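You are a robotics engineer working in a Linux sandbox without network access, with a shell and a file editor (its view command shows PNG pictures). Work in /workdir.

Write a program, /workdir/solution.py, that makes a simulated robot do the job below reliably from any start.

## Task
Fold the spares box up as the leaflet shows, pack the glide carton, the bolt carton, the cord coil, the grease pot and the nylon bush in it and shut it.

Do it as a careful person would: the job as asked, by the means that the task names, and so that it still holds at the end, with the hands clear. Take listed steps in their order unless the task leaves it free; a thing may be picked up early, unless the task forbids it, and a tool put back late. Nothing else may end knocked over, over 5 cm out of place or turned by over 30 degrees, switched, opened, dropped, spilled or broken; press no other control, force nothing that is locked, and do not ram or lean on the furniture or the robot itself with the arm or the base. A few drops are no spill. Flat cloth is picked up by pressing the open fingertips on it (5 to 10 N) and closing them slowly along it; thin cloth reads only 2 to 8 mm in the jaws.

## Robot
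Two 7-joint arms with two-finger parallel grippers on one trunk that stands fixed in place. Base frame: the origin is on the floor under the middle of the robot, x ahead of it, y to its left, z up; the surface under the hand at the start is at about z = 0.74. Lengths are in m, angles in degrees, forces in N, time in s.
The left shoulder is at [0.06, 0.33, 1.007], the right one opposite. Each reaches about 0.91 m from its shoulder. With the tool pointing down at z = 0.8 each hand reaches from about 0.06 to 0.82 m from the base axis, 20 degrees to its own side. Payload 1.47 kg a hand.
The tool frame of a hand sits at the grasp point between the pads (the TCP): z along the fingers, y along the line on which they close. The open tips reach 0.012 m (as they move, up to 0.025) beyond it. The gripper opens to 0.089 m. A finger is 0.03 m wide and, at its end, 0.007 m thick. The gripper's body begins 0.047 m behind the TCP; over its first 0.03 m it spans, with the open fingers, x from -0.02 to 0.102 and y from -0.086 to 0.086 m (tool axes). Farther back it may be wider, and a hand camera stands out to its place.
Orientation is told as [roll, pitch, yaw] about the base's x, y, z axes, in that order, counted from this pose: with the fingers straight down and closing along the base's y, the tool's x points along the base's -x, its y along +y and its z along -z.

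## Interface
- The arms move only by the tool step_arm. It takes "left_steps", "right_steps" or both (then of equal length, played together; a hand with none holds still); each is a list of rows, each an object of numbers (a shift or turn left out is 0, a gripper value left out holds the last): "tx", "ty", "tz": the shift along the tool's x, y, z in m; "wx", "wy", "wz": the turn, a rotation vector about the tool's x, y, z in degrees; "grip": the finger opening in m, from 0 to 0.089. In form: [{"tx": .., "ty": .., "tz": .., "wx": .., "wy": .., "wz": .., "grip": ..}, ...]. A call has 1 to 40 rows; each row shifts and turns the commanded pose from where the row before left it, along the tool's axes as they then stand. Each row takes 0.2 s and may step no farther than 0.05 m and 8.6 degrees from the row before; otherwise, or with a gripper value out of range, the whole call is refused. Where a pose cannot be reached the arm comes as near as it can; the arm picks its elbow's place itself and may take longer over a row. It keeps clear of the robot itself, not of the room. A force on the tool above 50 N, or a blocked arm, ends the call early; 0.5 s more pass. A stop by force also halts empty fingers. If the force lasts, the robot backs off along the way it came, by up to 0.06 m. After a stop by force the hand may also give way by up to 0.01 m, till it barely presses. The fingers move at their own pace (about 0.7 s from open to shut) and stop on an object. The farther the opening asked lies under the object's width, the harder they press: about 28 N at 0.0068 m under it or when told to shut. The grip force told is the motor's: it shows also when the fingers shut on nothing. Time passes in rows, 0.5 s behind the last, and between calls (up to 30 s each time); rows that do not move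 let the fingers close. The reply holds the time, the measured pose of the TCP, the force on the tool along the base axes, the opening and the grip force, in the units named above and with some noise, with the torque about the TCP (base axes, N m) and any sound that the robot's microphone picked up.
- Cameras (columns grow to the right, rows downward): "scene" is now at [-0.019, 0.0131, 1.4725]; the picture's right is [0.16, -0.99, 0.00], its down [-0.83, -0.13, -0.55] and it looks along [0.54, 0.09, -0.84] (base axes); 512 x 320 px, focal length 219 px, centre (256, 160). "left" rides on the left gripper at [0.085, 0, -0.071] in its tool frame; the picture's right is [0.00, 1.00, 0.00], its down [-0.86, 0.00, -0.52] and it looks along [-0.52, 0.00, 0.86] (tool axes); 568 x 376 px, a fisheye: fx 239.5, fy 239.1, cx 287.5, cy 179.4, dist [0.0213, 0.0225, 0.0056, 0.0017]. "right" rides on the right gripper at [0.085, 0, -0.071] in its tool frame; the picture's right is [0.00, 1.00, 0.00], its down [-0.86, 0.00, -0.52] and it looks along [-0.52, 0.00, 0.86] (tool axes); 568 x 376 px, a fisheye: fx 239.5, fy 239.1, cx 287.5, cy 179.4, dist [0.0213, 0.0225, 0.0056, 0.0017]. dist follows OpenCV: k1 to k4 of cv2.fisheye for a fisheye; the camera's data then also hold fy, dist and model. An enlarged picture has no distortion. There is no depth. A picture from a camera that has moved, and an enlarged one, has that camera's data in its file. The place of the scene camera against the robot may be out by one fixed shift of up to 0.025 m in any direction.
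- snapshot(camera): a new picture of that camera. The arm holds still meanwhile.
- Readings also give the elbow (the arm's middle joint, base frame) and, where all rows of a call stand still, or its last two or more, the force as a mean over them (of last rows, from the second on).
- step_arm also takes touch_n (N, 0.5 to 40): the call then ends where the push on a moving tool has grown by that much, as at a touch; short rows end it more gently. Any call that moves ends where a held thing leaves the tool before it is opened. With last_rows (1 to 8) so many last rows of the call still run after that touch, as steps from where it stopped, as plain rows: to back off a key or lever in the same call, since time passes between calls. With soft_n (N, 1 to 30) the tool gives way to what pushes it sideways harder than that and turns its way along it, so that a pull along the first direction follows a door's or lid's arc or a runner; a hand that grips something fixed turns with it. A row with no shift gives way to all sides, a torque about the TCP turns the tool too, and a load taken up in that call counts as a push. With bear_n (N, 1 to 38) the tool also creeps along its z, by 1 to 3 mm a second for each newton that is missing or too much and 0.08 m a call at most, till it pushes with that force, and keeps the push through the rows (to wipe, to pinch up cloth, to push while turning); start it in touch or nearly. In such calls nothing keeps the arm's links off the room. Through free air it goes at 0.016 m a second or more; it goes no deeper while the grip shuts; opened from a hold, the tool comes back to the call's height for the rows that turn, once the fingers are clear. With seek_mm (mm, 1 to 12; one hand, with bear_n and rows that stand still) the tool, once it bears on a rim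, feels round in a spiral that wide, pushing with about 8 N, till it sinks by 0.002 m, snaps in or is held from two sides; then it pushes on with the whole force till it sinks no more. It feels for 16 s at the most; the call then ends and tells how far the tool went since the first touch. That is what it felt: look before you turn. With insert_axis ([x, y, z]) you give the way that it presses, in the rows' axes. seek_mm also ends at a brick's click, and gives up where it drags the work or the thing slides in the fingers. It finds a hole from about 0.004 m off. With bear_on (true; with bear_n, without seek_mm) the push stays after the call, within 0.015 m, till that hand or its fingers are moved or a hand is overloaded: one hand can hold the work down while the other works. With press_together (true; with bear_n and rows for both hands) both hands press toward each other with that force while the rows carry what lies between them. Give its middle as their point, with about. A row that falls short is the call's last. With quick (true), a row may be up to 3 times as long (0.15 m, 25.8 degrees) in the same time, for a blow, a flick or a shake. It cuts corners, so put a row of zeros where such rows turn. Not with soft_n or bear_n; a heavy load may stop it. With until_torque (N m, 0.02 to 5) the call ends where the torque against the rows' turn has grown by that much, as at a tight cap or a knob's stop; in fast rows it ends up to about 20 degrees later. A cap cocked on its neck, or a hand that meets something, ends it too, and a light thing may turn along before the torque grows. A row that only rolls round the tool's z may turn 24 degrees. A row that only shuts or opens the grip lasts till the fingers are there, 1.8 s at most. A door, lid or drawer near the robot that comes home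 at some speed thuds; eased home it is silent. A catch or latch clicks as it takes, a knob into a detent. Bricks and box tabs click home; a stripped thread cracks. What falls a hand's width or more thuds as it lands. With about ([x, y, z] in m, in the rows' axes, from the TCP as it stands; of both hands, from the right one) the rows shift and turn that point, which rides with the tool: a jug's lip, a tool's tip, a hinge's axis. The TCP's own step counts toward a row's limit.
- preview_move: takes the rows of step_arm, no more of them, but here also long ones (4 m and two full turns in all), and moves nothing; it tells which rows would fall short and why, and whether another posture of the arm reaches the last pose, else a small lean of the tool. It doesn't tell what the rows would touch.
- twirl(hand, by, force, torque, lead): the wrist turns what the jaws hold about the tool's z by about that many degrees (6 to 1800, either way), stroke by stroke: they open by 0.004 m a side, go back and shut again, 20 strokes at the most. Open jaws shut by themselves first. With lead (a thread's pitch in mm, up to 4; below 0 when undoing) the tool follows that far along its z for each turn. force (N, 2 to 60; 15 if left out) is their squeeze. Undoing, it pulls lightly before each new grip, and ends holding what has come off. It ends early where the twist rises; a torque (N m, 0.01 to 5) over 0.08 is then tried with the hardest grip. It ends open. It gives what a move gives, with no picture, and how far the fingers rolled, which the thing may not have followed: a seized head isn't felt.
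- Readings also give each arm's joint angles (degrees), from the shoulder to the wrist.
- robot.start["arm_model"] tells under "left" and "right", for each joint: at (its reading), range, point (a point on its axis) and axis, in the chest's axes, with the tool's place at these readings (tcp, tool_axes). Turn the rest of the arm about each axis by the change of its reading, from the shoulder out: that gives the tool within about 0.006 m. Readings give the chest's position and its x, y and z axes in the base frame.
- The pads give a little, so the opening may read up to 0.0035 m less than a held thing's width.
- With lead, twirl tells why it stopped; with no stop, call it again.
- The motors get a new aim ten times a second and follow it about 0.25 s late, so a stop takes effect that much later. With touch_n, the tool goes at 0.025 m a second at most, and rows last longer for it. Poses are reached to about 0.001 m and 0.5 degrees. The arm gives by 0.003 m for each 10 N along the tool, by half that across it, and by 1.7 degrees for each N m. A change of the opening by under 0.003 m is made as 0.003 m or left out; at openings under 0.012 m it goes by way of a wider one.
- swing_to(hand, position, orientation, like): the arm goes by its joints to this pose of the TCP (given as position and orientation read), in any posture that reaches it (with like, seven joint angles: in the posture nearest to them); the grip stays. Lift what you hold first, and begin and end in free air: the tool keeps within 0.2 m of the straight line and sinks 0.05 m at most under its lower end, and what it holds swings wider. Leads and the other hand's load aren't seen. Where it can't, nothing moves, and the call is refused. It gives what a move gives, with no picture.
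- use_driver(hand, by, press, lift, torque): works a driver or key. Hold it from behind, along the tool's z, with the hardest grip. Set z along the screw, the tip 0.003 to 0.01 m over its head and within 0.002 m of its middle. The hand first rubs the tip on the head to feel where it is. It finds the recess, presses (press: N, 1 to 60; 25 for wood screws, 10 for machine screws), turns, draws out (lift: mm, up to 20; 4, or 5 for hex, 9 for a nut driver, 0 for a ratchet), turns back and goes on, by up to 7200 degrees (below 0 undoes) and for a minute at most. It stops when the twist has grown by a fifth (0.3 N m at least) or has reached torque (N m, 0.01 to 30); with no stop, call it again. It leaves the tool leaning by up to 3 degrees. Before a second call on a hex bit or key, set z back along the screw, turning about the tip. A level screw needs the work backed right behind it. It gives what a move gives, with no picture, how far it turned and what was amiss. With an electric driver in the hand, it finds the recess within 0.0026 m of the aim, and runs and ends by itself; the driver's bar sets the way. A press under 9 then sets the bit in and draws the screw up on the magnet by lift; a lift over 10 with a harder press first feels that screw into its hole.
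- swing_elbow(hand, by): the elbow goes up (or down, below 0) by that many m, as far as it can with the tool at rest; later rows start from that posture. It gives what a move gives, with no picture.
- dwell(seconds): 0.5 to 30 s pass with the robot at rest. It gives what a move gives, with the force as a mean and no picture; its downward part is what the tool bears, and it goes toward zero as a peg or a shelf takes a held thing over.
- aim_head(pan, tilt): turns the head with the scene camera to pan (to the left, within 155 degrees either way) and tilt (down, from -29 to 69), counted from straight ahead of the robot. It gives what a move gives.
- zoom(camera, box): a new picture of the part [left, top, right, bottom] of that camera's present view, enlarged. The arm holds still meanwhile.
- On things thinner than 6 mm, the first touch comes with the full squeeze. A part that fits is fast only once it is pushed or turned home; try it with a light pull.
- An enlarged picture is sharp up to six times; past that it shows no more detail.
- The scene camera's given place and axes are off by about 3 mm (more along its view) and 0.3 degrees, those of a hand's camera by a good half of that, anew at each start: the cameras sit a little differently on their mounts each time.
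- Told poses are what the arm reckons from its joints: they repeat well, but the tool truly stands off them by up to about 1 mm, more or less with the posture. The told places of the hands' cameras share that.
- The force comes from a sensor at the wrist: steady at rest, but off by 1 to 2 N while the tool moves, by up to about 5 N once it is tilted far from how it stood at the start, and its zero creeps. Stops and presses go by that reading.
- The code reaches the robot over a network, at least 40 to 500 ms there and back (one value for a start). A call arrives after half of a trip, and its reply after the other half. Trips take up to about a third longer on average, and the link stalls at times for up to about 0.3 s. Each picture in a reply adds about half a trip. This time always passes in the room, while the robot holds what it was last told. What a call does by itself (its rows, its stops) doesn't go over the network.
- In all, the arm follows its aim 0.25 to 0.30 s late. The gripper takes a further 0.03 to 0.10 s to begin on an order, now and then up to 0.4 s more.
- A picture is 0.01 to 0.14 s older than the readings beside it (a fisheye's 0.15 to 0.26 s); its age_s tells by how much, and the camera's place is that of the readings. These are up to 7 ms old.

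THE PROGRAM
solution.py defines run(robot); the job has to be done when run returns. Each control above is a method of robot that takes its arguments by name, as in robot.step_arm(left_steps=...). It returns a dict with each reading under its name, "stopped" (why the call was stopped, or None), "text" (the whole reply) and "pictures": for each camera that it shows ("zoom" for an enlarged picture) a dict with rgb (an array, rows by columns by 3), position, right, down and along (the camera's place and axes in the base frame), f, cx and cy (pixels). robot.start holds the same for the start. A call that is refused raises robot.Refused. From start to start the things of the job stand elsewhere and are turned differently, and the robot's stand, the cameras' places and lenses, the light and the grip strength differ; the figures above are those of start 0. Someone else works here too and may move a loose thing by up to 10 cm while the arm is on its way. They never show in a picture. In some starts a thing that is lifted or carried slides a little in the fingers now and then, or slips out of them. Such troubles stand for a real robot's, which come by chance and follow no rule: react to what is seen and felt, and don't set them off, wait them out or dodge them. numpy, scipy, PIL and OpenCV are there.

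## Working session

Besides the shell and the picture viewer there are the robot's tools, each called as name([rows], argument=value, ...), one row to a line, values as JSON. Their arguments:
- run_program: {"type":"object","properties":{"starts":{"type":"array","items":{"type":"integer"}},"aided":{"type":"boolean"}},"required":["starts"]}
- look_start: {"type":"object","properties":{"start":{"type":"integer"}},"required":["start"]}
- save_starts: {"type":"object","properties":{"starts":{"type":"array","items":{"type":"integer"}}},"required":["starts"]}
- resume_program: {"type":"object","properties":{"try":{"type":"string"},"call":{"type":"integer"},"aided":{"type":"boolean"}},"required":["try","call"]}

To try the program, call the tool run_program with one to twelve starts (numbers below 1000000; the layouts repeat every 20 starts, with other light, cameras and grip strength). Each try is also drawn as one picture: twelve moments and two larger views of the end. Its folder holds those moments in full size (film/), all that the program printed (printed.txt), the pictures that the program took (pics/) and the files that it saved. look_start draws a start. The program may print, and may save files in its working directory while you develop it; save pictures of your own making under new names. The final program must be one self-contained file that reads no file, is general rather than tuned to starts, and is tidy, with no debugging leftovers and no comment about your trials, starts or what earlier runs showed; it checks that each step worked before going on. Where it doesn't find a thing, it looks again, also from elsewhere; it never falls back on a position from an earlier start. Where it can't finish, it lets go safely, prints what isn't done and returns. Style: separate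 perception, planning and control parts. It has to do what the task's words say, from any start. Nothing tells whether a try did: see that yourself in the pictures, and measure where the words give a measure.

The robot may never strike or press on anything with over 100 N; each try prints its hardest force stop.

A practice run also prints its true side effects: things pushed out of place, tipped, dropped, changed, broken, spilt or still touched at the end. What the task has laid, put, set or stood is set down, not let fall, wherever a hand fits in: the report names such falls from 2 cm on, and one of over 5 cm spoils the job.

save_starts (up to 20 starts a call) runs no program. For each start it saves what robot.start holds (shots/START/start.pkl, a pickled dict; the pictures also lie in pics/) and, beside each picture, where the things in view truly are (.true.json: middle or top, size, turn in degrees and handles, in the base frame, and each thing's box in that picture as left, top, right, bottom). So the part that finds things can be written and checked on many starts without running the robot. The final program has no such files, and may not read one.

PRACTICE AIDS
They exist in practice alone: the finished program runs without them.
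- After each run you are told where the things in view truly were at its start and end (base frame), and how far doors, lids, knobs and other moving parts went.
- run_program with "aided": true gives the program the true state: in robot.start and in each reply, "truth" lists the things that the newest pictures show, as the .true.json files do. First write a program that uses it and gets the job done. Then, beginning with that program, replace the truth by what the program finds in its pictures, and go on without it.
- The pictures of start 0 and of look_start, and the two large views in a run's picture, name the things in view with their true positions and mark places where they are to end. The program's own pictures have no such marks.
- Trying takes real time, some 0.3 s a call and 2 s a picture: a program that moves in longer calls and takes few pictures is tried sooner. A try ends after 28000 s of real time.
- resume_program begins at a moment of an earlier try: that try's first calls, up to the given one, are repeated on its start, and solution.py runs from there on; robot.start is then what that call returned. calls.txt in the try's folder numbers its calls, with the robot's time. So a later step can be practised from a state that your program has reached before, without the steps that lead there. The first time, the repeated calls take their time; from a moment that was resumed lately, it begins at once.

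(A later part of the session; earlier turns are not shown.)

run_program(starts=[8,5,11,10,0,4,6,7,9,12], aided=true)

```text
start 8: the program ran to its end; ended at 1044 s after 441 calls; force stops 0; side effects: none; picture: runs/056_start8/film.png
truly, at the start (base frame, m): spares box middle [0.452, 0.189, 0.741], turned -102.0 degrees; glide carton middle [0.491, -0.051, 0.759], turned -88.0 degrees; spares box inside top [0.453, 0.189, 0.743], turned -102.0 degrees; bolt carton middle [0.494, -0.144, 0.759], turned -88.0 degrees; cord coil middle [0.577, -0.093, 0.758], turned -88.0 degrees; grease pot middle [0.406, -0.054, 0.759], turned -88.0 degrees; nylon bush middle [0.409, -0.144, 0.759], turned -88.0 degrees; spares box left back ear middle [0.57, 0.277, 0.741], turned to 0.0 degrees (shut 90.0, open 0.0); spares board middle [0.492, -0.096, 0.744], turned -88.0 degrees; spares box left side middle [0.474, 0.298, 0.741], turned to 0.0 degrees (shut 90.0, open 0.0); spares box left lid wing middle [0.662, 0.248, 0.741], turned to 0.0 degrees (shut 90.0, open 0.0); spares box back wall middle [0.548, 0.169, 0.741], turned to -0.0 degrees (shut 90.0, open 0.0); spares box lid middle [0.639, 0.15, 0.741], turned to -0.0 degrees (shut 90.0, open 0.0); spares box left front ear middle [0.376, 0.318, 0.741], turned to -0.0 degrees (shut 90.0, open 0.0); spares box lid flap middle [0.726, 0.132, 0.741], turned to 0.0 degrees (shut 90.0, open 0.0); spares box front wall middle [0.356, 0.209, 0.741], turned to -0.0 degrees (shut 90.0, open 0.0)
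truly, at the end (base frame, m): spares box middle [0.416, 0.182, 0.741], turned -90.0 degrees; spares box inside top [0.418, 0.182, 0.743], turned -90.0 degrees; spares board middle [0.492, -0.096, 0.744], turned -88.0 degrees; spares box left lid wing middle [0.42, 0.263, 0.773], turned to 93.7 degrees (shut 90.0, open 0.0); spares box right lid wing middle [0.42, 0.102, 0.773], turned to 94.3 degrees (shut 90.0, open 0.0); spares box left side middle [0.416, 0.269, 0.766], turned to 89.1 degrees (shut 90.0, open 0.0); spares box right side middle [0.417, 0.096, 0.766], turned to 91.0 degrees (shut 90.0, open 0.0); spares box lid middle [0.423, 0.182, 0.791], turned to 91.4 degrees (shut 90.0, open 0.0); spares box wall top middle [0.345, 0.182, 0.79], turned to 89.1 degrees (shut 90.0, open 0.0); spares box lid flap middle [0.354, 0.182, 0.773], turned to 88.1 degrees (shut 90.0, open 0.0); spares box inner wall middle [0.349, 0.182, 0.766], turned to 90.0 degrees (shut 90.0, open 0.0); spares box front wall middle [0.342, 0.182, 0.766], turned to 89.4 degrees (shut 90.0, open 0.0); spares box back wall middle [0.492, 0.182, 0.766], turned to 87.4 degrees (shut 90.0, open 0.0); cloth tub middle [0.739, 0.624, 0.78], turned -90.0 degrees
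truly, parts that move: spares box left back ear turns from 90 (shut) to 0 (open) degrees: 0 at the start, 0 to 162.5 on the way, 91 at the end; spares box left side turns from 90 (shut) to 0 (open) degrees: 0 at the start, 0 to 132.5 on the way, 89.1 at the end; spares box left lid wing turns from 90 (shut) to 0 (open) degrees: 0 at the start, 0 to 157.1 on the way, 93.7 at the end; spares box back wall turns from 90 (shut) to 0 (open) degrees: -0 at the start, -1.1 to 90.7 on the way, 87.4 at the end; spares box lid turns from 90 (shut) to 0 (open) degrees: -0 at the start, -0.2 to 91.4 on the way, 91.4 at the end; spares box left front ear turns from 90 (shut) to 0 (open) degrees: -0 at the start, -0 to 159.4 on the way, 89.6 at the end; spares box lid flap turns from 90 (shut) to 0 (open) degrees: 0 at the start, 0 to 103.2 on the way, 88.1 at the end; spares box front wall turns from 90 (shut) to 0 (open) degrees: -0 at the start, -0.1 to 91.4 on the way, 89.4 at the end
[pack the spares] Trying again: the cord coil is not where it was.
[shut the lid] The box is folded, packed and shut.
[shut the lid] robot time 1043.5 calls 441 pics 62 real 1672

start 5: the program ran to its end; ended at 1089 s after 426 calls; force stops 0; side effects: none; picture: runs/056_start5/film.png
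truly, at the start (base frame, m): spares box middle [0.538, 0.222, 0.741], turned -77.0 degrees; glide carton middle [0.475, -0.053, 0.759], turned -95.0 degrees; spares box inside top [0.54, 0.223, 0.743], turned -77.0 degrees; bolt carton middle [0.467, -0.146, 0.759], turned -95.0 degrees; cord coil middle [0.556, -0.105, 0.758], turned -95.0 degrees; grease pot middle [0.39, -0.046, 0.759], turned -95.0 degrees; nylon bush middle [0.383, -0.136, 0.759], turned -95.0 degrees; spares box wall top middle [0.416, 0.194, 0.741], turned to -0.0 degrees (shut 90.0, open 0.0); spares box front wall middle [0.442, 0.2, 0.741], turned to -0.0 degrees (shut 90.0, open 0.0); spares box inner wall middle [0.389, 0.188, 0.741], turned to 0.0 degrees (shut 90.0, open 0.0); spares box right front ear middle [0.465, 0.092, 0.741], turned to -0.0 degrees (shut 90.0, open 0.0); spares box left front ear middle [0.416, 0.308, 0.741], turned to -0.0 degrees (shut 90.0, open 0.0); spares box right side middle [0.563, 0.114, 0.741], turned to 0.0 degrees (shut 90.0, open 0.0); spares board middle [0.471, -0.098, 0.744], turned -95.0 degrees; spares box left side middle [0.514, 0.33, 0.741], turned to 0.0 degrees (shut 90.0, open 0.0); spares box back wall middle [0.634, 0.244, 0.741], turned to -0.0 degrees (shut 90.0, open 0.0)
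truly, at the end (base frame, m): spares box middle [0.418, 0.182, 0.741], turned -90.0 degrees; spares box inside top [0.42, 0.182, 0.743], turned -90.0 degrees; spares board middle [0.471, -0.098, 0.744], turned -95.0 degrees; spares box left lid wing middle [0.421, 0.262, 0.773], turned to 93.7 degrees (shut 90.0, open 0.0); spares box right lid wing middle [0.422, 0.101, 0.773], turned to 94.0 degrees (shut 90.0, open 0.0); spares box left side middle [0.418, 0.268, 0.766], turned to 89.2 degrees (shut 90.0, open 0.0); spares box right side middle [0.419, 0.095, 0.766], turned to 90.9 degrees (shut 90.0, open 0.0); spares box lid middle [0.425, 0.182, 0.791], turned to 91.0 degrees (shut 90.0, open 0.0); spares box wall top middle [0.347, 0.181, 0.79], turned to 89.3 degrees (shut 90.0, open 0.0); spares box lid flap middle [0.355, 0.181, 0.773], turned to 88.4 degrees (shut 90.0, open 0.0); spares box inner wall middle [0.351, 0.181, 0.766], turned to 89.9 degrees (shut 90.0, open 0.0); spares box front wall middle [0.344, 0.181, 0.766], turned to 89.4 degrees (shut 90.0, open 0.0); spares box back wall middle [0.493, 0.182, 0.766], turned to 87.6 degrees (shut 90.0, open 0.0); cloth tub middle [0.739, 0.624, 0.78], turned -90.0 degrees
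truly, parts that move: spares box wall top turns from 90 (shut) to 0 (open) degrees: -0 at the start, -0 to 97.9 on the way, 89.3 at the end; spares box front wall turns from 90 (shut) to 0 (open) degrees: -0 at the start, -0.1 to 91.4 on the way, 89.4 at the end; spares box inner wall turns from 90 (shut) to 0 (open) degrees: 0 at the start, 0 to 108.8 on the way, 89.9 at the end; spares box right front ear turns from 90 (shut) to 0 (open) degrees: -0 at the start, -0 to 158.3 on the way, 89.6 at the end; spares box left front ear turns from 90 (shut) to 0 (open) degrees: -0 at the start, -0 to 159 on the way, 89.6 at the end; spares box right side turns from 90 (shut) to 0 (open) degrees: 0 at the start, 0 to 129.9 on the way, 90.9 at the end; spares box left side turns from 90 (shut) to 0 (open) degrees: 0 at the start, 0 to 133 on the way, 89.2 at the end; spares box back wall turns from 90 (shut) to 0 (open) degrees: -0 at the start, -1.1 to 90.7 on the way, 87.6 at the end
[shut the lid] The box is folded, packed and shut.
[shut the lid] robot time 1088.6 calls 426 pics 58 real 1762

start 11: the program ran to its end; ended at 1019 s after 425 calls; force stops 0; side effects: none; picture: runs/056_start11/film.png
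truly, at the start (base frame, m): spares box middle [0.561, 0.212, 0.741], turned -92.0 degrees; glide carton middle [0.474, -0.06, 0.759], turned -86.0 degrees; spares box inside top [0.563, 0.212, 0.743], turned -92.0 degrees; bolt carton middle [0.481, -0.153, 0.759], turned -86.0 degrees; cord coil middle [0.562, -0.098, 0.758], turned -86.0 degrees; grease pot middle [0.389, -0.066, 0.759], turned -86.0 degrees; nylon bush middle [0.396, -0.156, 0.759], turned -86.0 degrees; spares box inner wall middle [0.408, 0.217, 0.741], turned to 0.0 degrees (shut 90.0, open 0.0); spares box wall top middle [0.435, 0.216, 0.741], turned to -0.0 degrees (shut 90.0, open 0.0); spares box front wall middle [0.463, 0.215, 0.741], turned to -0.0 degrees (shut 90.0, open 0.0); spares board middle [0.477, -0.105, 0.744], turned -86.0 degrees; spares box left front ear middle [0.465, 0.326, 0.741], turned to -0.0 degrees (shut 90.0, open 0.0); spares box right front ear middle [0.457, 0.105, 0.741], turned to -0.0 degrees (shut 90.0, open 0.0); spares box left side middle [0.565, 0.322, 0.741], turned to 0.0 degrees (shut 90.0, open 0.0); spares box right side middle [0.557, 0.101, 0.741], turned to 0.0 degrees (shut 90.0, open 0.0); spares box back wall middle [0.659, 0.208, 0.741], turned to -0.0 degrees (shut 90.0, open 0.0)
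truly, at the end (base frame, m): spares box middle [0.418, 0.185, 0.741], turned -90.0 degrees; spares box inside top [0.42, 0.185, 0.743], turned -90.0 degrees; spares board middle [0.477, -0.105, 0.744], turned -86.0 degrees; spares box right lid wing middle [0.422, 0.104, 0.773], turned to 96.0 degrees (shut 90.0, open 0.0); spares box left lid wing middle [0.421, 0.265, 0.773], turned to 95.2 degrees (shut 90.0, open 0.0); spares box right side middle [0.418, 0.098, 0.766], turned to 91.0 degrees (shut 90.0, open 0.0); spares box left side middle [0.417, 0.271, 0.766], turned to 89.2 degrees (shut 90.0, open 0.0); spares box lid middle [0.425, 0.185, 0.791], turned to 91.3 degrees (shut 90.0, open 0.0); spares box wall top middle [0.347, 0.184, 0.79], turned to 89.4 degrees (shut 90.0, open 0.0); spares box lid flap middle [0.355, 0.184, 0.773], turned to 88.2 degrees (shut 90.0, open 0.0); spares box inner wall middle [0.351, 0.184, 0.766], turned to 89.7 degrees (shut 90.0, open 0.0); spares box front wall middle [0.344, 0.184, 0.766], turned to 89.4 degrees (shut 90.0, open 0.0); spares box back wall middle [0.493, 0.185, 0.766], turned to 87.6 degrees (shut 90.0, open 0.0); cloth tub middle [0.739, 0.624, 0.78], turned -90.0 degrees
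truly, parts that move: spares box inner wall turns from 90 (shut) to 0 (open) degrees: 0 at the start, 0 to 108 on the way, 89.7 at the end; spares box wall top turns from 90 (shut) to 0 (open) degrees: -0 at the start, -0 to 97.5 on the way, 89.4 at the end; spares box front wall turns from 90 (shut) to 0 (open) degrees: -0 at the start, -0 to 91.4 on the way, 89.4 at the end; spares box left front ear turns from 90 (shut) to 0 (open) degrees: -0 at the start, -0 to 159.6 on the way, 89.6 at the end; spares box right front ear turns from 90 (shut) to 0 (open) degrees: -0 at the start, -0 to 158.8 on the way, 89.6 at the end; spares box left side turns from 90 (shut) to 0 (open) degrees: 0 at the start, 0 to 132 on the way, 89.2 at the end; spares box right side turns from 90 (shut) to 0 (open) degrees: 0 at the start, 0 to 130 on the way, 91 at the end; spares box back wall turns from 90 (shut) to 0 (open) degrees: -0 at the start, -1.1 to 90.7 on the way, 87.6 at the end
[shut the lid] The box is folded, packed and shut.
[shut the lid] robot time 1018.6 calls 425 pics 58 real 1648

start 10: the program ran to its end; ended at 1230 s after 432 calls; force stops 0; side effects: none; picture: runs/056_start10/film.png
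truly, at the start (base frame, m): spares box middle [0.514, 0.196, 0.741], turned -92.0 degrees; glide carton middle [0.501, -0.052, 0.759], turned -87.0 degrees; spares box inside top [0.516, 0.196, 0.743], turned -92.0 degrees; bolt carton middle [0.506, -0.145, 0.759], turned -87.0 degrees; cord coil middle [0.589, -0.092, 0.758], turned -87.0 degrees; grease pot middle [0.416, -0.057, 0.759], turned -87.0 degrees; nylon bush middle [0.421, -0.147, 0.759], turned -87.0 degrees; spares box front wall middle [0.416, 0.199, 0.741], turned to -0.0 degrees (shut 90.0, open 0.0); spares box wall top middle [0.389, 0.2, 0.741], turned to -0.0 degrees (shut 90.0, open 0.0); spares box inner wall middle [0.362, 0.201, 0.741], turned to 0.0 degrees (shut 90.0, open 0.0); spares box right front ear middle [0.411, 0.089, 0.741], turned to -0.0 degrees (shut 90.0, open 0.0); spares box left front ear middle [0.418, 0.31, 0.741], turned to -0.0 degrees (shut 90.0, open 0.0); spares board middle [0.504, -0.097, 0.744], turned -87.0 degrees; spares box right side middle [0.511, 0.086, 0.741], turned to 0.0 degrees (shut 90.0, open 0.0); spares box left side middle [0.517, 0.307, 0.741], turned to 0.0 degrees (shut 90.0, open 0.0); spares box back wall middle [0.613, 0.193, 0.741], turned to -0.0 degrees (shut 90.0, open 0.0)
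truly, at the end (base frame, m): spares box middle [0.417, 0.183, 0.741], turned -89.0 degrees; spares box inside top [0.419, 0.183, 0.743], turned -89.0 degrees; spares board middle [0.504, -0.097, 0.744], turned -87.0 degrees; spares box right lid wing middle [0.422, 0.102, 0.773], turned to 94.5 degrees (shut 90.0, open 0.0); spares box left lid wing middle [0.419, 0.263, 0.773], turned to 95.1 degrees (shut 90.0, open 0.0); spares box right side middle [0.419, 0.097, 0.766], turned to 90.9 degrees (shut 90.0, open 0.0); spares box left side middle [0.415, 0.27, 0.766], turned to 89.1 degrees (shut 90.0, open 0.0); spares box lid middle [0.424, 0.183, 0.791], turned to 91.0 degrees (shut 90.0, open 0.0); spares box wall top middle [0.346, 0.181, 0.79], turned to 88.9 degrees (shut 90.0, open 0.0); spares box lid flap middle [0.354, 0.181, 0.773], turned to 88.5 degrees (shut 90.0, open 0.0); spares box inner wall middle [0.35, 0.181, 0.766], turned to 90.2 degrees (shut 90.0, open 0.0); spares box back wall middle [0.492, 0.184, 0.766], turned to 87.7 degrees (shut 90.0, open 0.0); spares box front wall middle [0.343, 0.181, 0.766], turned to 89.4 degrees (shut 90.0, open 0.0); cloth tub middle [0.739, 0.624, 0.78], turned -90.0 degrees
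truly, parts that move: spares box front wall turns from 90 (shut) to 0 (open) degrees: -0 at the start, -0 to 91.4 on the way, 89.4 at the end; spares box wall top turns from 90 (shut) to 0 (open) degrees: -0 at the start, -0 to 96.8 on the way, 88.9 at the end; spares box inner wall turns from 90 (shut) to 0 (open) degrees: 0 at the start, 0 to 109.4 on the way, 90.2 at the end; spares box right front ear turns from 90 (shut) to 0 (open) degrees: -0 at the start, -0 to 162.1 on the way, 89.6 at the end; spares box left front ear turns from 90 (shut) to 0 (open) degrees: -0 at the start, -0 to 162.8 on the way, 89.6 at the end; spares box right side turns from 90 (shut) to 0 (open) degrees: 0 at the start, 0 to 129.7 on the way, 90.9 at the end; spares box left side turns from 90 (shut) to 0 (open) degrees: 0 at the start, 0 to 132 on the way, 89.1 at the end; spares box back wall turns from 90 (shut) to 0 (open) degrees: -0 at the start, -1.1 to 90.8 on the way, 87.7 at the end
[pack the spares] Trying again: the grease pot is not where it was.
[shut the lid] The box is folded, packed and shut.
[shut the lid] robot time 1229.4 calls 432 pics 63 real 1913

start 0: the program ran to its end; ended at 1097 s after 429 calls; force stops 0; side effects: none; picture: runs/056_start0/film.png
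truly, at the start (base frame, m): spares box middle [0.467, 0.153, 0.741], turned -64.0 degrees; glide carton middle [0.457, -0.06, 0.759], turned -84.0 degrees; spares box inside top [0.468, 0.154, 0.743], turned -64.0 degrees; bolt carton middle [0.467, -0.152, 0.759], turned -84.0 degrees; cord coil middle [0.546, -0.096, 0.758], turned -84.0 degrees; grease pot middle [0.373, -0.069, 0.759], turned -84.0 degrees; nylon bush middle [0.382, -0.158, 0.759], turned -84.0 degrees; spares box left side middle [0.417, 0.253, 0.741], turned to 0.0 degrees (shut 90.0, open 0.0); spares box back wall middle [0.555, 0.197, 0.741], turned to -0.0 degrees (shut 90.0, open 0.0); spares box left back ear middle [0.505, 0.296, 0.741], turned to 0.0 degrees (shut 90.0, open 0.0); spares box front wall middle [0.379, 0.11, 0.741], turned to -0.0 degrees (shut 90.0, open 0.0); spares box left front ear middle [0.328, 0.208, 0.741], turned to -0.0 degrees (shut 90.0, open 0.0); spares box right side middle [0.516, 0.054, 0.741], turned to 0.0 degrees (shut 90.0, open 0.0); spares box wall top middle [0.354, 0.097, 0.741], turned to -0.0 degrees (shut 90.0, open 0.0); spares box right back ear middle [0.603, 0.098, 0.741], turned to 0.0 degrees (shut 90.0, open 0.0); spares box inner wall middle [0.33, 0.086, 0.741], turned to -0.0 degrees (shut 90.0, open 0.0)
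truly, at the end (base frame, m): spares box middle [0.42, 0.183, 0.741], turned -90.0 degrees; spares board middle [0.462, -0.105, 0.744], turned -84.0 degrees; spares box right lid wing middle [0.424, 0.103, 0.774], turned to 95.3 degrees (shut 90.0, open 0.0); spares box left lid wing middle [0.423, 0.264, 0.774], turned to 94.9 degrees (shut 90.0, open 0.0); spares box right side middle [0.421, 0.097, 0.766], turned to 90.9 degrees (shut 90.0, open 0.0); spares box left side middle [0.42, 0.27, 0.766], turned to 89.1 degrees (shut 90.0, open 0.0); spares box lid middle [0.427, 0.184, 0.792], turned to 90.3 degrees (shut 90.0, open 0.0); spares box wall top middle [0.349, 0.183, 0.79], turned to 89.0 degrees (shut 90.0, open 0.0); spares box lid flap middle [0.357, 0.183, 0.775], turned to 88.9 degrees (shut 90.0, open 0.0); spares box inner wall middle [0.353, 0.183, 0.766], turned to 90.2 degrees (shut 90.0, open 0.0); spares box front wall middle [0.346, 0.183, 0.766], turned to 89.4 degrees (shut 90.0, open 0.0); spares box back wall middle [0.495, 0.184, 0.766], turned to 87.5 degrees (shut 90.0, open 0.0); cloth tub middle [0.739, 0.624, 0.78], turned -90.0 degrees
truly, parts that move: spares box left side turns from 90 (shut) to 0 (open) degrees: 0 at the start, 0 to 131.2 on the way, 89.1 at the end; spares box back wall turns from 90 (shut) to 0 (open) degrees: -0 at the start, -1.1 to 90.7 on the way, 87.5 at the end; spares box left back ear turns from 90 (shut) to 0 (open) degrees: 0 at the start, 0 to 166.6 on the way, 91.7 at the end; spares box front wall turns from 90 (shut) to 0 (open) degrees: -0 at the start, -0 to 91.4 on the way, 89.4 at the end; spares box left front ear turns from 90 (shut) to 0 (open) degrees: -0 at the start, -0 to 159.4 on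 the way, 89.6 at the end; spares box right side turns from 90 (shut) to 0 (open) degrees: 0 at the start, 0 to 130 on the way, 90.9 at the end; spares box wall top turns from 90 (shut) to 0 (open) degrees: -0 at the start, -0 to 96.5 on the way, 89 at the end; spares box right back ear turns from 90 (shut) to 0 (open) degrees: 0 at the start, 0 to 163.4 on the way, 92.7 at the end
[shut the lid] The box is folded, packed and shut.
[shut the lid] robot time 1096.6 calls 429 pics 58 real 1746

start 4: the program ran to its end; ended at 1016 s after 427 calls; force stops 0; side effects: none; picture: runs/056_start4/film.png
truly, at the start (base frame, m): spares box middle [0.482, 0.2, 0.741], turned -108.0 degrees; glide carton middle [0.485, -0.057, 0.759], turned -86.0 degrees; spares box inside top [0.483, 0.199, 0.743], turned -108.0 degrees; bolt carton middle [0.492, -0.15, 0.759], turned -86.0 degrees; cord coil middle [0.573, -0.096, 0.758], turned -86.0 degrees; grease pot middle [0.401, -0.063, 0.759], turned -86.0 degrees; nylon bush middle [0.407, -0.153, 0.759], turned -86.0 degrees; spares board middle [0.489, -0.102, 0.744], turned -86.0 degrees; spares box front wall middle [0.388, 0.23, 0.741], turned to -0.0 degrees (shut 90.0, open 0.0); spares box wall top middle [0.362, 0.238, 0.741], turned to -0.0 degrees (shut 90.0, open 0.0); spares box right side middle [0.448, 0.095, 0.741], turned to 0.0 degrees (shut 90.0, open 0.0); spares box right front ear middle [0.353, 0.125, 0.741], turned to -0.0 degrees (shut 90.0, open 0.0); spares box inner wall middle [0.336, 0.246, 0.741], turned to 0.0 degrees (shut 90.0, open 0.0); spares box back wall middle [0.575, 0.17, 0.741], turned to -0.0 degrees (shut 90.0, open 0.0); spares box left side middle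 [0.515, 0.305, 0.741], turned to 0.0 degrees (shut 90.0, open 0.0); spares box left front ear middle [0.42, 0.336, 0.741], turned to -0.0 degrees (shut 90.0, open 0.0)
truly, at the end (base frame, m): spares box middle [0.418, 0.182, 0.741], turned -90.0 degrees; spares box inside top [0.42, 0.182, 0.743], turned -90.0 degrees; spares board middle [0.489, -0.102, 0.744], turned -86.0 degrees; spares box left lid wing middle [0.421, 0.263, 0.774], turned to 94.2 degrees (shut 90.0, open 0.0); spares box right lid wing middle [0.422, 0.102, 0.774], turned to 94.4 degrees (shut 90.0, open 0.0); spares box left side middle [0.417, 0.269, 0.766], turned to 89.1 degrees (shut 90.0, open 0.0); spares box right side middle [0.419, 0.096, 0.766], turned to 90.9 degrees (shut 90.0, open 0.0); spares box lid middle [0.425, 0.182, 0.792], turned to 90.3 degrees (shut 90.0, open 0.0); spares box wall top middle [0.347, 0.182, 0.79], turned to 89.2 degrees (shut 90.0, open 0.0); spares box lid flap middle [0.355, 0.182, 0.775], turned to 89.0 degrees (shut 90.0, open 0.0); spares box inner wall middle [0.351, 0.182, 0.766], turned to 90.0 degrees (shut 90.0, open 0.0); spares box back wall middle [0.493, 0.183, 0.766], turned to 87.4 degrees (shut 90.0, open 0.0); spares box front wall middle [0.344, 0.182, 0.766], turned to 89.4 degrees (shut 90.0, open 0.0); cloth tub middle [0.739, 0.624, 0.78], turned -90.0 degrees
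truly, parts that move: spares box front wall turns from 90 (shut) to 0 (open) degrees: -0 at the start, -0 to 91.4 on the way, 89.4 at the end; spares box wall top turns from 90 (shut) to 0 (open) degrees: -0 at the start, -0 to 97.4 on the way, 89.2 at the end; spares box right side turns from 90 (shut) to 0 (open) degrees: 0 at the start, 0 to 131.6 on the way, 90.9 at the end; spares box right front ear turns from 90 (shut) to 0 (open) degrees: -0 at the start, -0 to 162 on the way, 89.6 at the end; spares box inner wall turns from 90 (shut) to 0 (open) degrees: 0 at the start, 0 to 108.9 on the way, 90 at the end; spares box back wall turns from 90 (shut) to 0 (open) degrees: -0 at the start, -1.1 to 90.7 on the way, 87.4 at the end; spares box left side turns from 90 (shut) to 0 (open) degrees: 0 at the start, 0 to 131.9 on the way, 89.1 at the end; spares box left front ear turns from 90 (shut) to 0 (open) degrees: -0 at the start, -0 to 157.4 on the way, 89.6 at the end
[shut the lid] The box is folded, packed and shut.
[shut the lid] robot time 1015.6 calls 427 pics 58 real 1635

start 6: the program ran to its end; ended at 1026 s after 421 calls; force stops 0; side effects: none; picture: runs/056_start6/film.png
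truly, at the start (base frame, m): spares box middle [0.507, 0.187, 0.741], turned -76.0 degrees; glide carton middle [0.497, -0.055, 0.759], turned -85.0 degrees; spares box inside top [0.508, 0.188, 0.743], turned -76.0 degrees; bolt carton middle [0.505, -0.148, 0.759], turned -85.0 degrees; cord coil middle [0.585, -0.092, 0.758], turned -85.0 degrees; grease pot middle [0.412, -0.062, 0.759], turned -85.0 degrees; nylon bush middle [0.42, -0.152, 0.759], turned -85.0 degrees; spares box left side middle [0.479, 0.295, 0.741], turned to 0.0 degrees (shut 90.0, open 0.0); spares box front wall middle [0.411, 0.163, 0.741], turned to -0.0 degrees (shut 90.0, open 0.0); spares box left front ear middle [0.382, 0.27, 0.741], turned to -0.0 degrees (shut 90.0, open 0.0); spares box wall top middle [0.385, 0.156, 0.741], turned to -0.0 degrees (shut 90.0, open 0.0); spares box inner wall middle [0.359, 0.149, 0.741], turned to 0.0 degrees (shut 90.0, open 0.0); spares box back wall middle [0.602, 0.212, 0.741], turned to -0.0 degrees (shut 90.0, open 0.0); spares box left back ear middle [0.574, 0.319, 0.741], turned to 0.0 degrees (shut 90.0, open 0.0); spares box right side middle [0.534, 0.08, 0.741], turned to 0.0 degrees (shut 90.0, open 0.0); spares box right front ear middle [0.437, 0.055, 0.741], turned to -0.0 degrees (shut 90.0, open 0.0)
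truly, at the end (base frame, m): spares box middle [0.418, 0.182, 0.741], turned -90.0 degrees; spares box inside top [0.42, 0.182, 0.743], turned -90.0 degrees; spares board middle [0.501, -0.1, 0.744], turned -85.0 degrees; spares box left lid wing middle [0.421, 0.262, 0.774], turned to 95.5 degrees (shut 90.0, open 0.0); spares box right lid wing middle [0.422, 0.102, 0.774], turned to 94.7 degrees (shut 90.0, open 0.0); spares box left side middle [0.418, 0.269, 0.766], turned to 89.2 degrees (shut 90.0, open 0.0); spares box right side middle [0.419, 0.096, 0.766], turned to 91.0 degrees (shut 90.0, open 0.0); spares box lid middle [0.425, 0.182, 0.792], turned to 90.5 degrees (shut 90.0, open 0.0); spares box wall top middle [0.347, 0.182, 0.79], turned to 89.1 degrees (shut 90.0, open 0.0); spares box lid flap middle [0.355, 0.182, 0.775], turned to 88.8 degrees (shut 90.0, open 0.0); spares box inner wall middle [0.351, 0.182, 0.766], turned to 90.1 degrees (shut 90.0, open 0.0); spares box front wall middle [0.344, 0.182, 0.766], turned to 89.4 degrees (shut 90.0, open 0.0); spares box back wall middle [0.493, 0.182, 0.766], turned to 87.5 degrees (shut 90.0, open 0.0); cloth tub middle [0.739, 0.624, 0.78], turned -90.0 degrees
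truly, parts that move: spares box left side turns from 90 (shut) to 0 (open) degrees: 0 at the start, 0 to 133.3 on the way, 89.2 at the end; spares box front wall turns from 90 (shut) to 0 (open) degrees: -0 at the start, -0.3 to 91.4 on the way, 89.4 at the end; spares box left front ear turns from 90 (shut) to 0 (open) degrees: -0 at the start, -0 to 158.2 on the way, 89.6 at the end; spares box wall top turns from 90 (shut) to 0 (open) degrees: -0 at the start, -0 to 97.2 on the way, 89.1 at the end; spares box inner wall turns from 90 (shut) to 0 (open) degrees: 0 at the start, 0 to 108.8 on the way, 90.1 at the end; spares box back wall turns from 90 (shut) to 0 (open) degrees: -0 at the start, -1.1 to 90.7 on the way, 87.5 at the end; spares box left back ear turns from 90 (shut) to 0 (open) degrees: 0 at the start, 0 to 163.5 on the way, 91.6 at the end; spares box right side turns from 90 (shut) to 0 (open) degrees: 0 at the start, 0 to 130.1 on the way, 91 at the end
[shut the lid] The box is folded, packed and shut.
[shut the lid] robot time 1025.5 calls 421 pics 58 real 1661

start 7: the program ran to its end; ended at 1099 s after 422 calls; force stops 0; side effects: none; picture: runs/056_start7/film.png
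truly, at the start (base frame, m): spares box middle [0.565, 0.206, 0.741], turned -107.0 degrees; glide carton middle [0.462, -0.057, 0.759], turned -83.0 degrees; spares box inside top [0.567, 0.205, 0.743], turned -107.0 degrees; bolt carton middle [0.474, -0.149, 0.759], turned -83.0 degrees; cord coil middle [0.552, -0.091, 0.758], turned -83.0 degrees; grease pot middle [0.378, -0.068, 0.759], turned -83.0 degrees; nylon bush middle [0.389, -0.157, 0.759], turned -83.0 degrees; spares board middle [0.468, -0.102, 0.744], turned -83.0 degrees; spares box right front ear middle [0.437, 0.13, 0.741], turned to -0.0 degrees (shut 90.0, open 0.0); spares box inner wall middle [0.419, 0.251, 0.741], turned to 0.0 degrees (shut 90.0, open 0.0); spares box wall top middle [0.445, 0.243, 0.741], turned to -0.0 degrees (shut 90.0, open 0.0); spares box front wall middle [0.471, 0.235, 0.741], turned to -0.0 degrees (shut 90.0, open 0.0); spares box right side middle [0.532, 0.1, 0.741], turned to 0.0 degrees (shut 90.0, open 0.0); spares box left front ear middle [0.503, 0.341, 0.741], turned to -0.0 degrees (shut 90.0, open 0.0); spares box right back ear middle [0.625, 0.071, 0.741], turned to 0.0 degrees (shut 90.0, open 0.0); spares box left side middle [0.598, 0.311, 0.741], turned to 0.0 degrees (shut 90.0, open 0.0)
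truly, at the end (base frame, m): spares box middle [0.418, 0.179, 0.741], turned -90.0 degrees; spares box inside top [0.419, 0.179, 0.743], turned -90.0 degrees; spares board middle [0.468, -0.102, 0.744], turned -83.0 degrees; spares box right lid wing middle [0.422, 0.098, 0.773], turned to 93.2 degrees (shut 90.0, open 0.0); spares box left lid wing middle [0.421, 0.259, 0.773], turned to 95.7 degrees (shut 90.0, open 0.0); spares box left side middle [0.418, 0.266, 0.766], turned to 89.1 degrees (shut 90.0, open 0.0); spares box right side middle [0.418, 0.093, 0.766], turned to 90.9 degrees (shut 90.0, open 0.0); spares box lid middle [0.425, 0.179, 0.791], turned to 91.2 degrees (shut 90.0, open 0.0); spares box wall top middle [0.347, 0.179, 0.79], turned to 88.9 degrees (shut 90.0, open 0.0); spares box lid flap middle [0.355, 0.179, 0.773], turned to 88.2 degrees (shut 90.0, open 0.0); spares box inner wall middle [0.351, 0.179, 0.766], turned to 90.3 degrees (shut 90.0, open 0.0); spares box back wall middle [0.493, 0.179, 0.766], turned to 87.4 degrees (shut 90.0, open 0.0); spares box front wall middle [0.343, 0.179, 0.766], turned to 89.4 degrees (shut 90.0, open 0.0); cloth tub middle [0.739, 0.624, 0.78], turned -90.0 degrees
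truly, parts that move: spares box right front ear turns from 90 (shut) to 0 (open) degrees: -0 at the start, -0 to 165 on the way, 89.6 at the end; spares box inner wall turns from 90 (shut) to 0 (open) degrees: 0 at the start, 0 to 109 on the way, 90.3 at the end; spares box wall top turns from 90 (shut) to 0 (open) degrees: -0 at the start, -0 to 96.5 on the way, 88.9 at the end; spares box front wall turns from 90 (shut) to 0 (open) degrees: -0 at the start, -0.2 to 91.4 on the way, 89.4 at the end; spares box right side turns from 90 (shut) to 0 (open) degrees: 0 at the start, 0 to 128.5 on the way, 90.9 at the end; spares box left front ear turns from 90 (shut) to 0 (open) degrees: -0 at the start, -0 to 170.4 on the way, 89.6 at the end; spares box right back ear turns from 90 (shut) to 0 (open) degrees: 0 at the start, 0 to 164.6 on the way, 91.7 at the end; spares box left side turns from 90 (shut) to 0 (open) degrees: 0 at the start, 0 to 132.5 on the way, 89.1 at the end
[shut the lid] The box is folded, packed and shut.
[shut the lid] robot time 1099.1 calls 422 pics 58 real 1726

start 9: the program ran to its end; ended at 1025 s after 425 calls; force stops 0; side effects: none; picture: runs/056_start9/film.png
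truly, at the start (base frame, m): spares box middle [0.469, 0.214, 0.741], turned -57.0 degrees; glide carton middle [0.481, -0.049, 0.759], turned -90.0 degrees; spares box inside top [0.471, 0.214, 0.743], turned -57.0 degrees; bolt carton middle [0.48, -0.142, 0.759], turned -90.0 degrees; cord coil middle [0.566, -0.095, 0.758], turned -90.0 degrees; grease pot middle [0.396, -0.048, 0.759], turned -90.0 degrees; nylon bush middle [0.395, -0.138, 0.759], turned -90.0 degrees; spares board middle [0.481, -0.094, 0.744], turned -90.0 degrees; spares box front wall middle [0.387, 0.16, 0.741], turned to -0.0 degrees (shut 90.0, open 0.0); spares box right front ear middle [0.446, 0.066, 0.741], turned to -0.0 degrees (shut 90.0, open 0.0); spares box wall top middle [0.364, 0.145, 0.741], turned to -0.0 degrees (shut 90.0, open 0.0); spares box left side middle [0.409, 0.306, 0.741], turned to 0.0 degrees (shut 90.0, open 0.0); spares box left front ear middle [0.325, 0.252, 0.741], turned to -0.0 degrees (shut 90.0, open 0.0); spares box inner wall middle [0.341, 0.13, 0.741], turned to 0.0 degrees (shut 90.0, open 0.0); spares box right side middle [0.53, 0.121, 0.741], turned to 0.0 degrees (shut 90.0, open 0.0); spares box back wall middle [0.552, 0.267, 0.741], turned to -0.0 degrees (shut 90.0, open 0.0)
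truly, at the end (base frame, m): spares box middle [0.418, 0.183, 0.741], turned -90.0 degrees; spares box inside top [0.419, 0.183, 0.743], turned -90.0 degrees; spares board middle [0.481, -0.094, 0.744], turned -90.0 degrees; spares box right lid wing middle [0.422, 0.102, 0.773], turned to 93.4 degrees (shut 90.0, open 0.0); spares box left lid wing middle [0.421, 0.263, 0.773], turned to 96.4 degrees (shut 90.0, open 0.0); spares box left side middle [0.417, 0.27, 0.766], turned to 89.1 degrees (shut 90.0, open 0.0); spares box right side middle [0.418, 0.097, 0.766], turned to 90.9 degrees (shut 90.0, open 0.0); spares box lid middle [0.425, 0.183, 0.791], turned to 91.3 degrees (shut 90.0, open 0.0); spares box wall top middle [0.347, 0.182, 0.79], turned to 89.1 degrees (shut 90.0, open 0.0); spares box lid flap middle [0.355, 0.182, 0.773], turned to 88.1 degrees (shut 90.0, open 0.0); spares box inner wall middle [0.35, 0.182, 0.766], turned to 90.1 degrees (shut 90.0, open 0.0); spares box front wall middle [0.343, 0.182, 0.766], turned to 89.4 degrees (shut 90.0, open 0.0); spares box back wall middle [0.493, 0.183, 0.766], turned to 87.5 degrees (shut 90.0, open 0.0); cloth tub middle [0.739, 0.624, 0.78], turned -90.0 degrees
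truly, parts that move: spares box front wall turns from 90 (shut) to 0 (open) degrees: -0 at the start, -0.2 to 91.4 on the way, 89.4 at the end; spares box right front ear turns from 90 (shut) to 0 (open) degrees: -0 at the start, -0 to 160.4 on the way, 89.6 at the end; spares box wall top turns from 90 (shut) to 0 (open) degrees: -0 at the start, -0 to 97.3 on the way, 89.1 at the end; spares box left side turns from 90 (shut) to 0 (open) degrees: 0 at the start, 0 to 131.6 on the way, 89.1 at the end; spares box left front ear turns from 90 (shut) to 0 (open) degrees: -0 at the start, -0 to 163 on the way, 89.6 at the end; spares box inner wall turns from 90 (shut) to 0 (open) degrees: 0 at the start, 0 to 109.1 on the way, 90.1 at the end; spares box right side turns from 90 (shut) to 0 (open) degrees: 0 at the start, 0 to 130 on the way, 90.9 at the end; spares box back wall turns from 90 (shut) to 0 (open) degrees: -0 at the start, -1.1 to 90.7 on the way, 87.5 at the end
[shut the lid] The box is folded, packed and shut.
[shut the lid] robot time 1025.0 calls 425 pics 58 real 1631

start 12: the program ran to its end; ended at 1101 s after 416 calls; force stops 0; side effects: none; picture: runs/056_start12/film.png
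truly, at the start (base frame, m): spares box middle [0.454, 0.195, 0.741], turned -91.0 degrees; glide carton middle [0.504, -0.051, 0.759], turned -92.0 degrees; spares box inside top [0.455, 0.195, 0.743], turned -91.0 degrees; bolt carton middle [0.501, -0.144, 0.759], turned -92.0 degrees; cord coil middle [0.588, -0.099, 0.758], turned -92.0 degrees; grease pot middle [0.419, -0.048, 0.759], turned -92.0 degrees; nylon bush middle [0.416, -0.138, 0.759], turned -92.0 degrees; spares board middle [0.503, -0.096, 0.744], turned -92.0 degrees; spares box front wall middle [0.355, 0.197, 0.741], turned to -0.0 degrees (shut 90.0, open 0.0); spares box wall top middle [0.328, 0.197, 0.741], turned to -0.0 degrees (shut 90.0, open 0.0); spares box right side middle [0.452, 0.085, 0.741], turned to 0.0 degrees (shut 90.0, open 0.0); spares box left side middle [0.455, 0.306, 0.741], turned to 0.0 degrees (shut 90.0, open 0.0); spares box inner wall middle [0.301, 0.197, 0.741], turned to -0.0 degrees (shut 90.0, open 0.0); spares box right front ear middle [0.352, 0.086, 0.741], turned to -0.0 degrees (shut 90.0, open 0.0); spares box back wall middle [0.552, 0.194, 0.741], turned to -0.0 degrees (shut 90.0, open 0.0); spares box left front ear middle [0.355, 0.307, 0.741], turned to -0.0 degrees (shut 90.0, open 0.0)
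truly, at the end (base frame, m): spares box middle [0.416, 0.183, 0.741], turned -90.0 degrees; spares box inside top [0.418, 0.183, 0.743], turned -90.0 degrees; spares board middle [0.503, -0.096, 0.744], turned -92.0 degrees; spares box left lid wing middle [0.419, 0.263, 0.773], turned to 95.0 degrees (shut 90.0, open 0.0); spares box right lid wing middle [0.42, 0.103, 0.773], turned to 95.5 degrees (shut 90.0, open 0.0); spares box left side middle [0.416, 0.27, 0.766], turned to 89.2 degrees (shut 90.0, open 0.0); spares box right side middle [0.417, 0.097, 0.766], turned to 91.0 degrees (shut 90.0, open 0.0); spares box lid middle [0.423, 0.183, 0.791], turned to 91.3 degrees (shut 90.0, open 0.0); spares box wall top middle [0.345, 0.182, 0.79], turned to 89.4 degrees (shut 90.0, open 0.0); spares box lid flap middle [0.353, 0.182, 0.773], turned to 88.2 degrees (shut 90.0, open 0.0); spares box inner wall middle [0.349, 0.182, 0.766], turned to 89.7 degrees (shut 90.0, open 0.0); spares box front wall middle [0.342, 0.182, 0.766], turned to 89.4 degrees (shut 90.0, open 0.0); spares box back wall middle [0.491, 0.183, 0.766], turned to 87.5 degrees (shut 90.0, open 0.0); cloth tub middle [0.739, 0.624, 0.78], turned -90.0 degrees
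truly, parts that move: spares box front wall turns from 90 (shut) to 0 (open) degrees: -0 at the start, -0.4 to 91.4 on the way, 89.4 at the end; spares box wall top turns from 90 (shut) to 0 (open) degrees: -0 at the start, -0 to 97.5 on the way, 89.4 at the end; spares box right side turns from 90 (shut) to 0 (open) degrees: 0 at the start, 0 to 130.3 on the way, 91 at the end; spares box left side turns from 90 (shut) to 0 (open) degrees: 0 at the start, 0 to 131.6 on the way, 89.2 at the end; spares box inner wall turns from 90 (shut) to 0 (open) degrees: -0 at the start, -0 to 108.5 on the way, 89.7 at the end; spares box right front ear turns from 90 (shut) to 0 (open) degrees: -0 at the start, -0 to 157.9 on the way, 89.6 at the end; spares box back wall turns from 90 (shut) to 0 (open) degrees: -0 at the start, -1.1 to 90.7 on the way, 87.5 at the end; spares box left front ear turns from 90 (shut) to 0 (open) degrees: -0 at the start, -0 to 160.7 on the way, 89.6 at the end
[shut the lid] The box is folded, packed and shut.
[shut the lid] robot time 1100.8 calls 416 pics 58 real 1722
```

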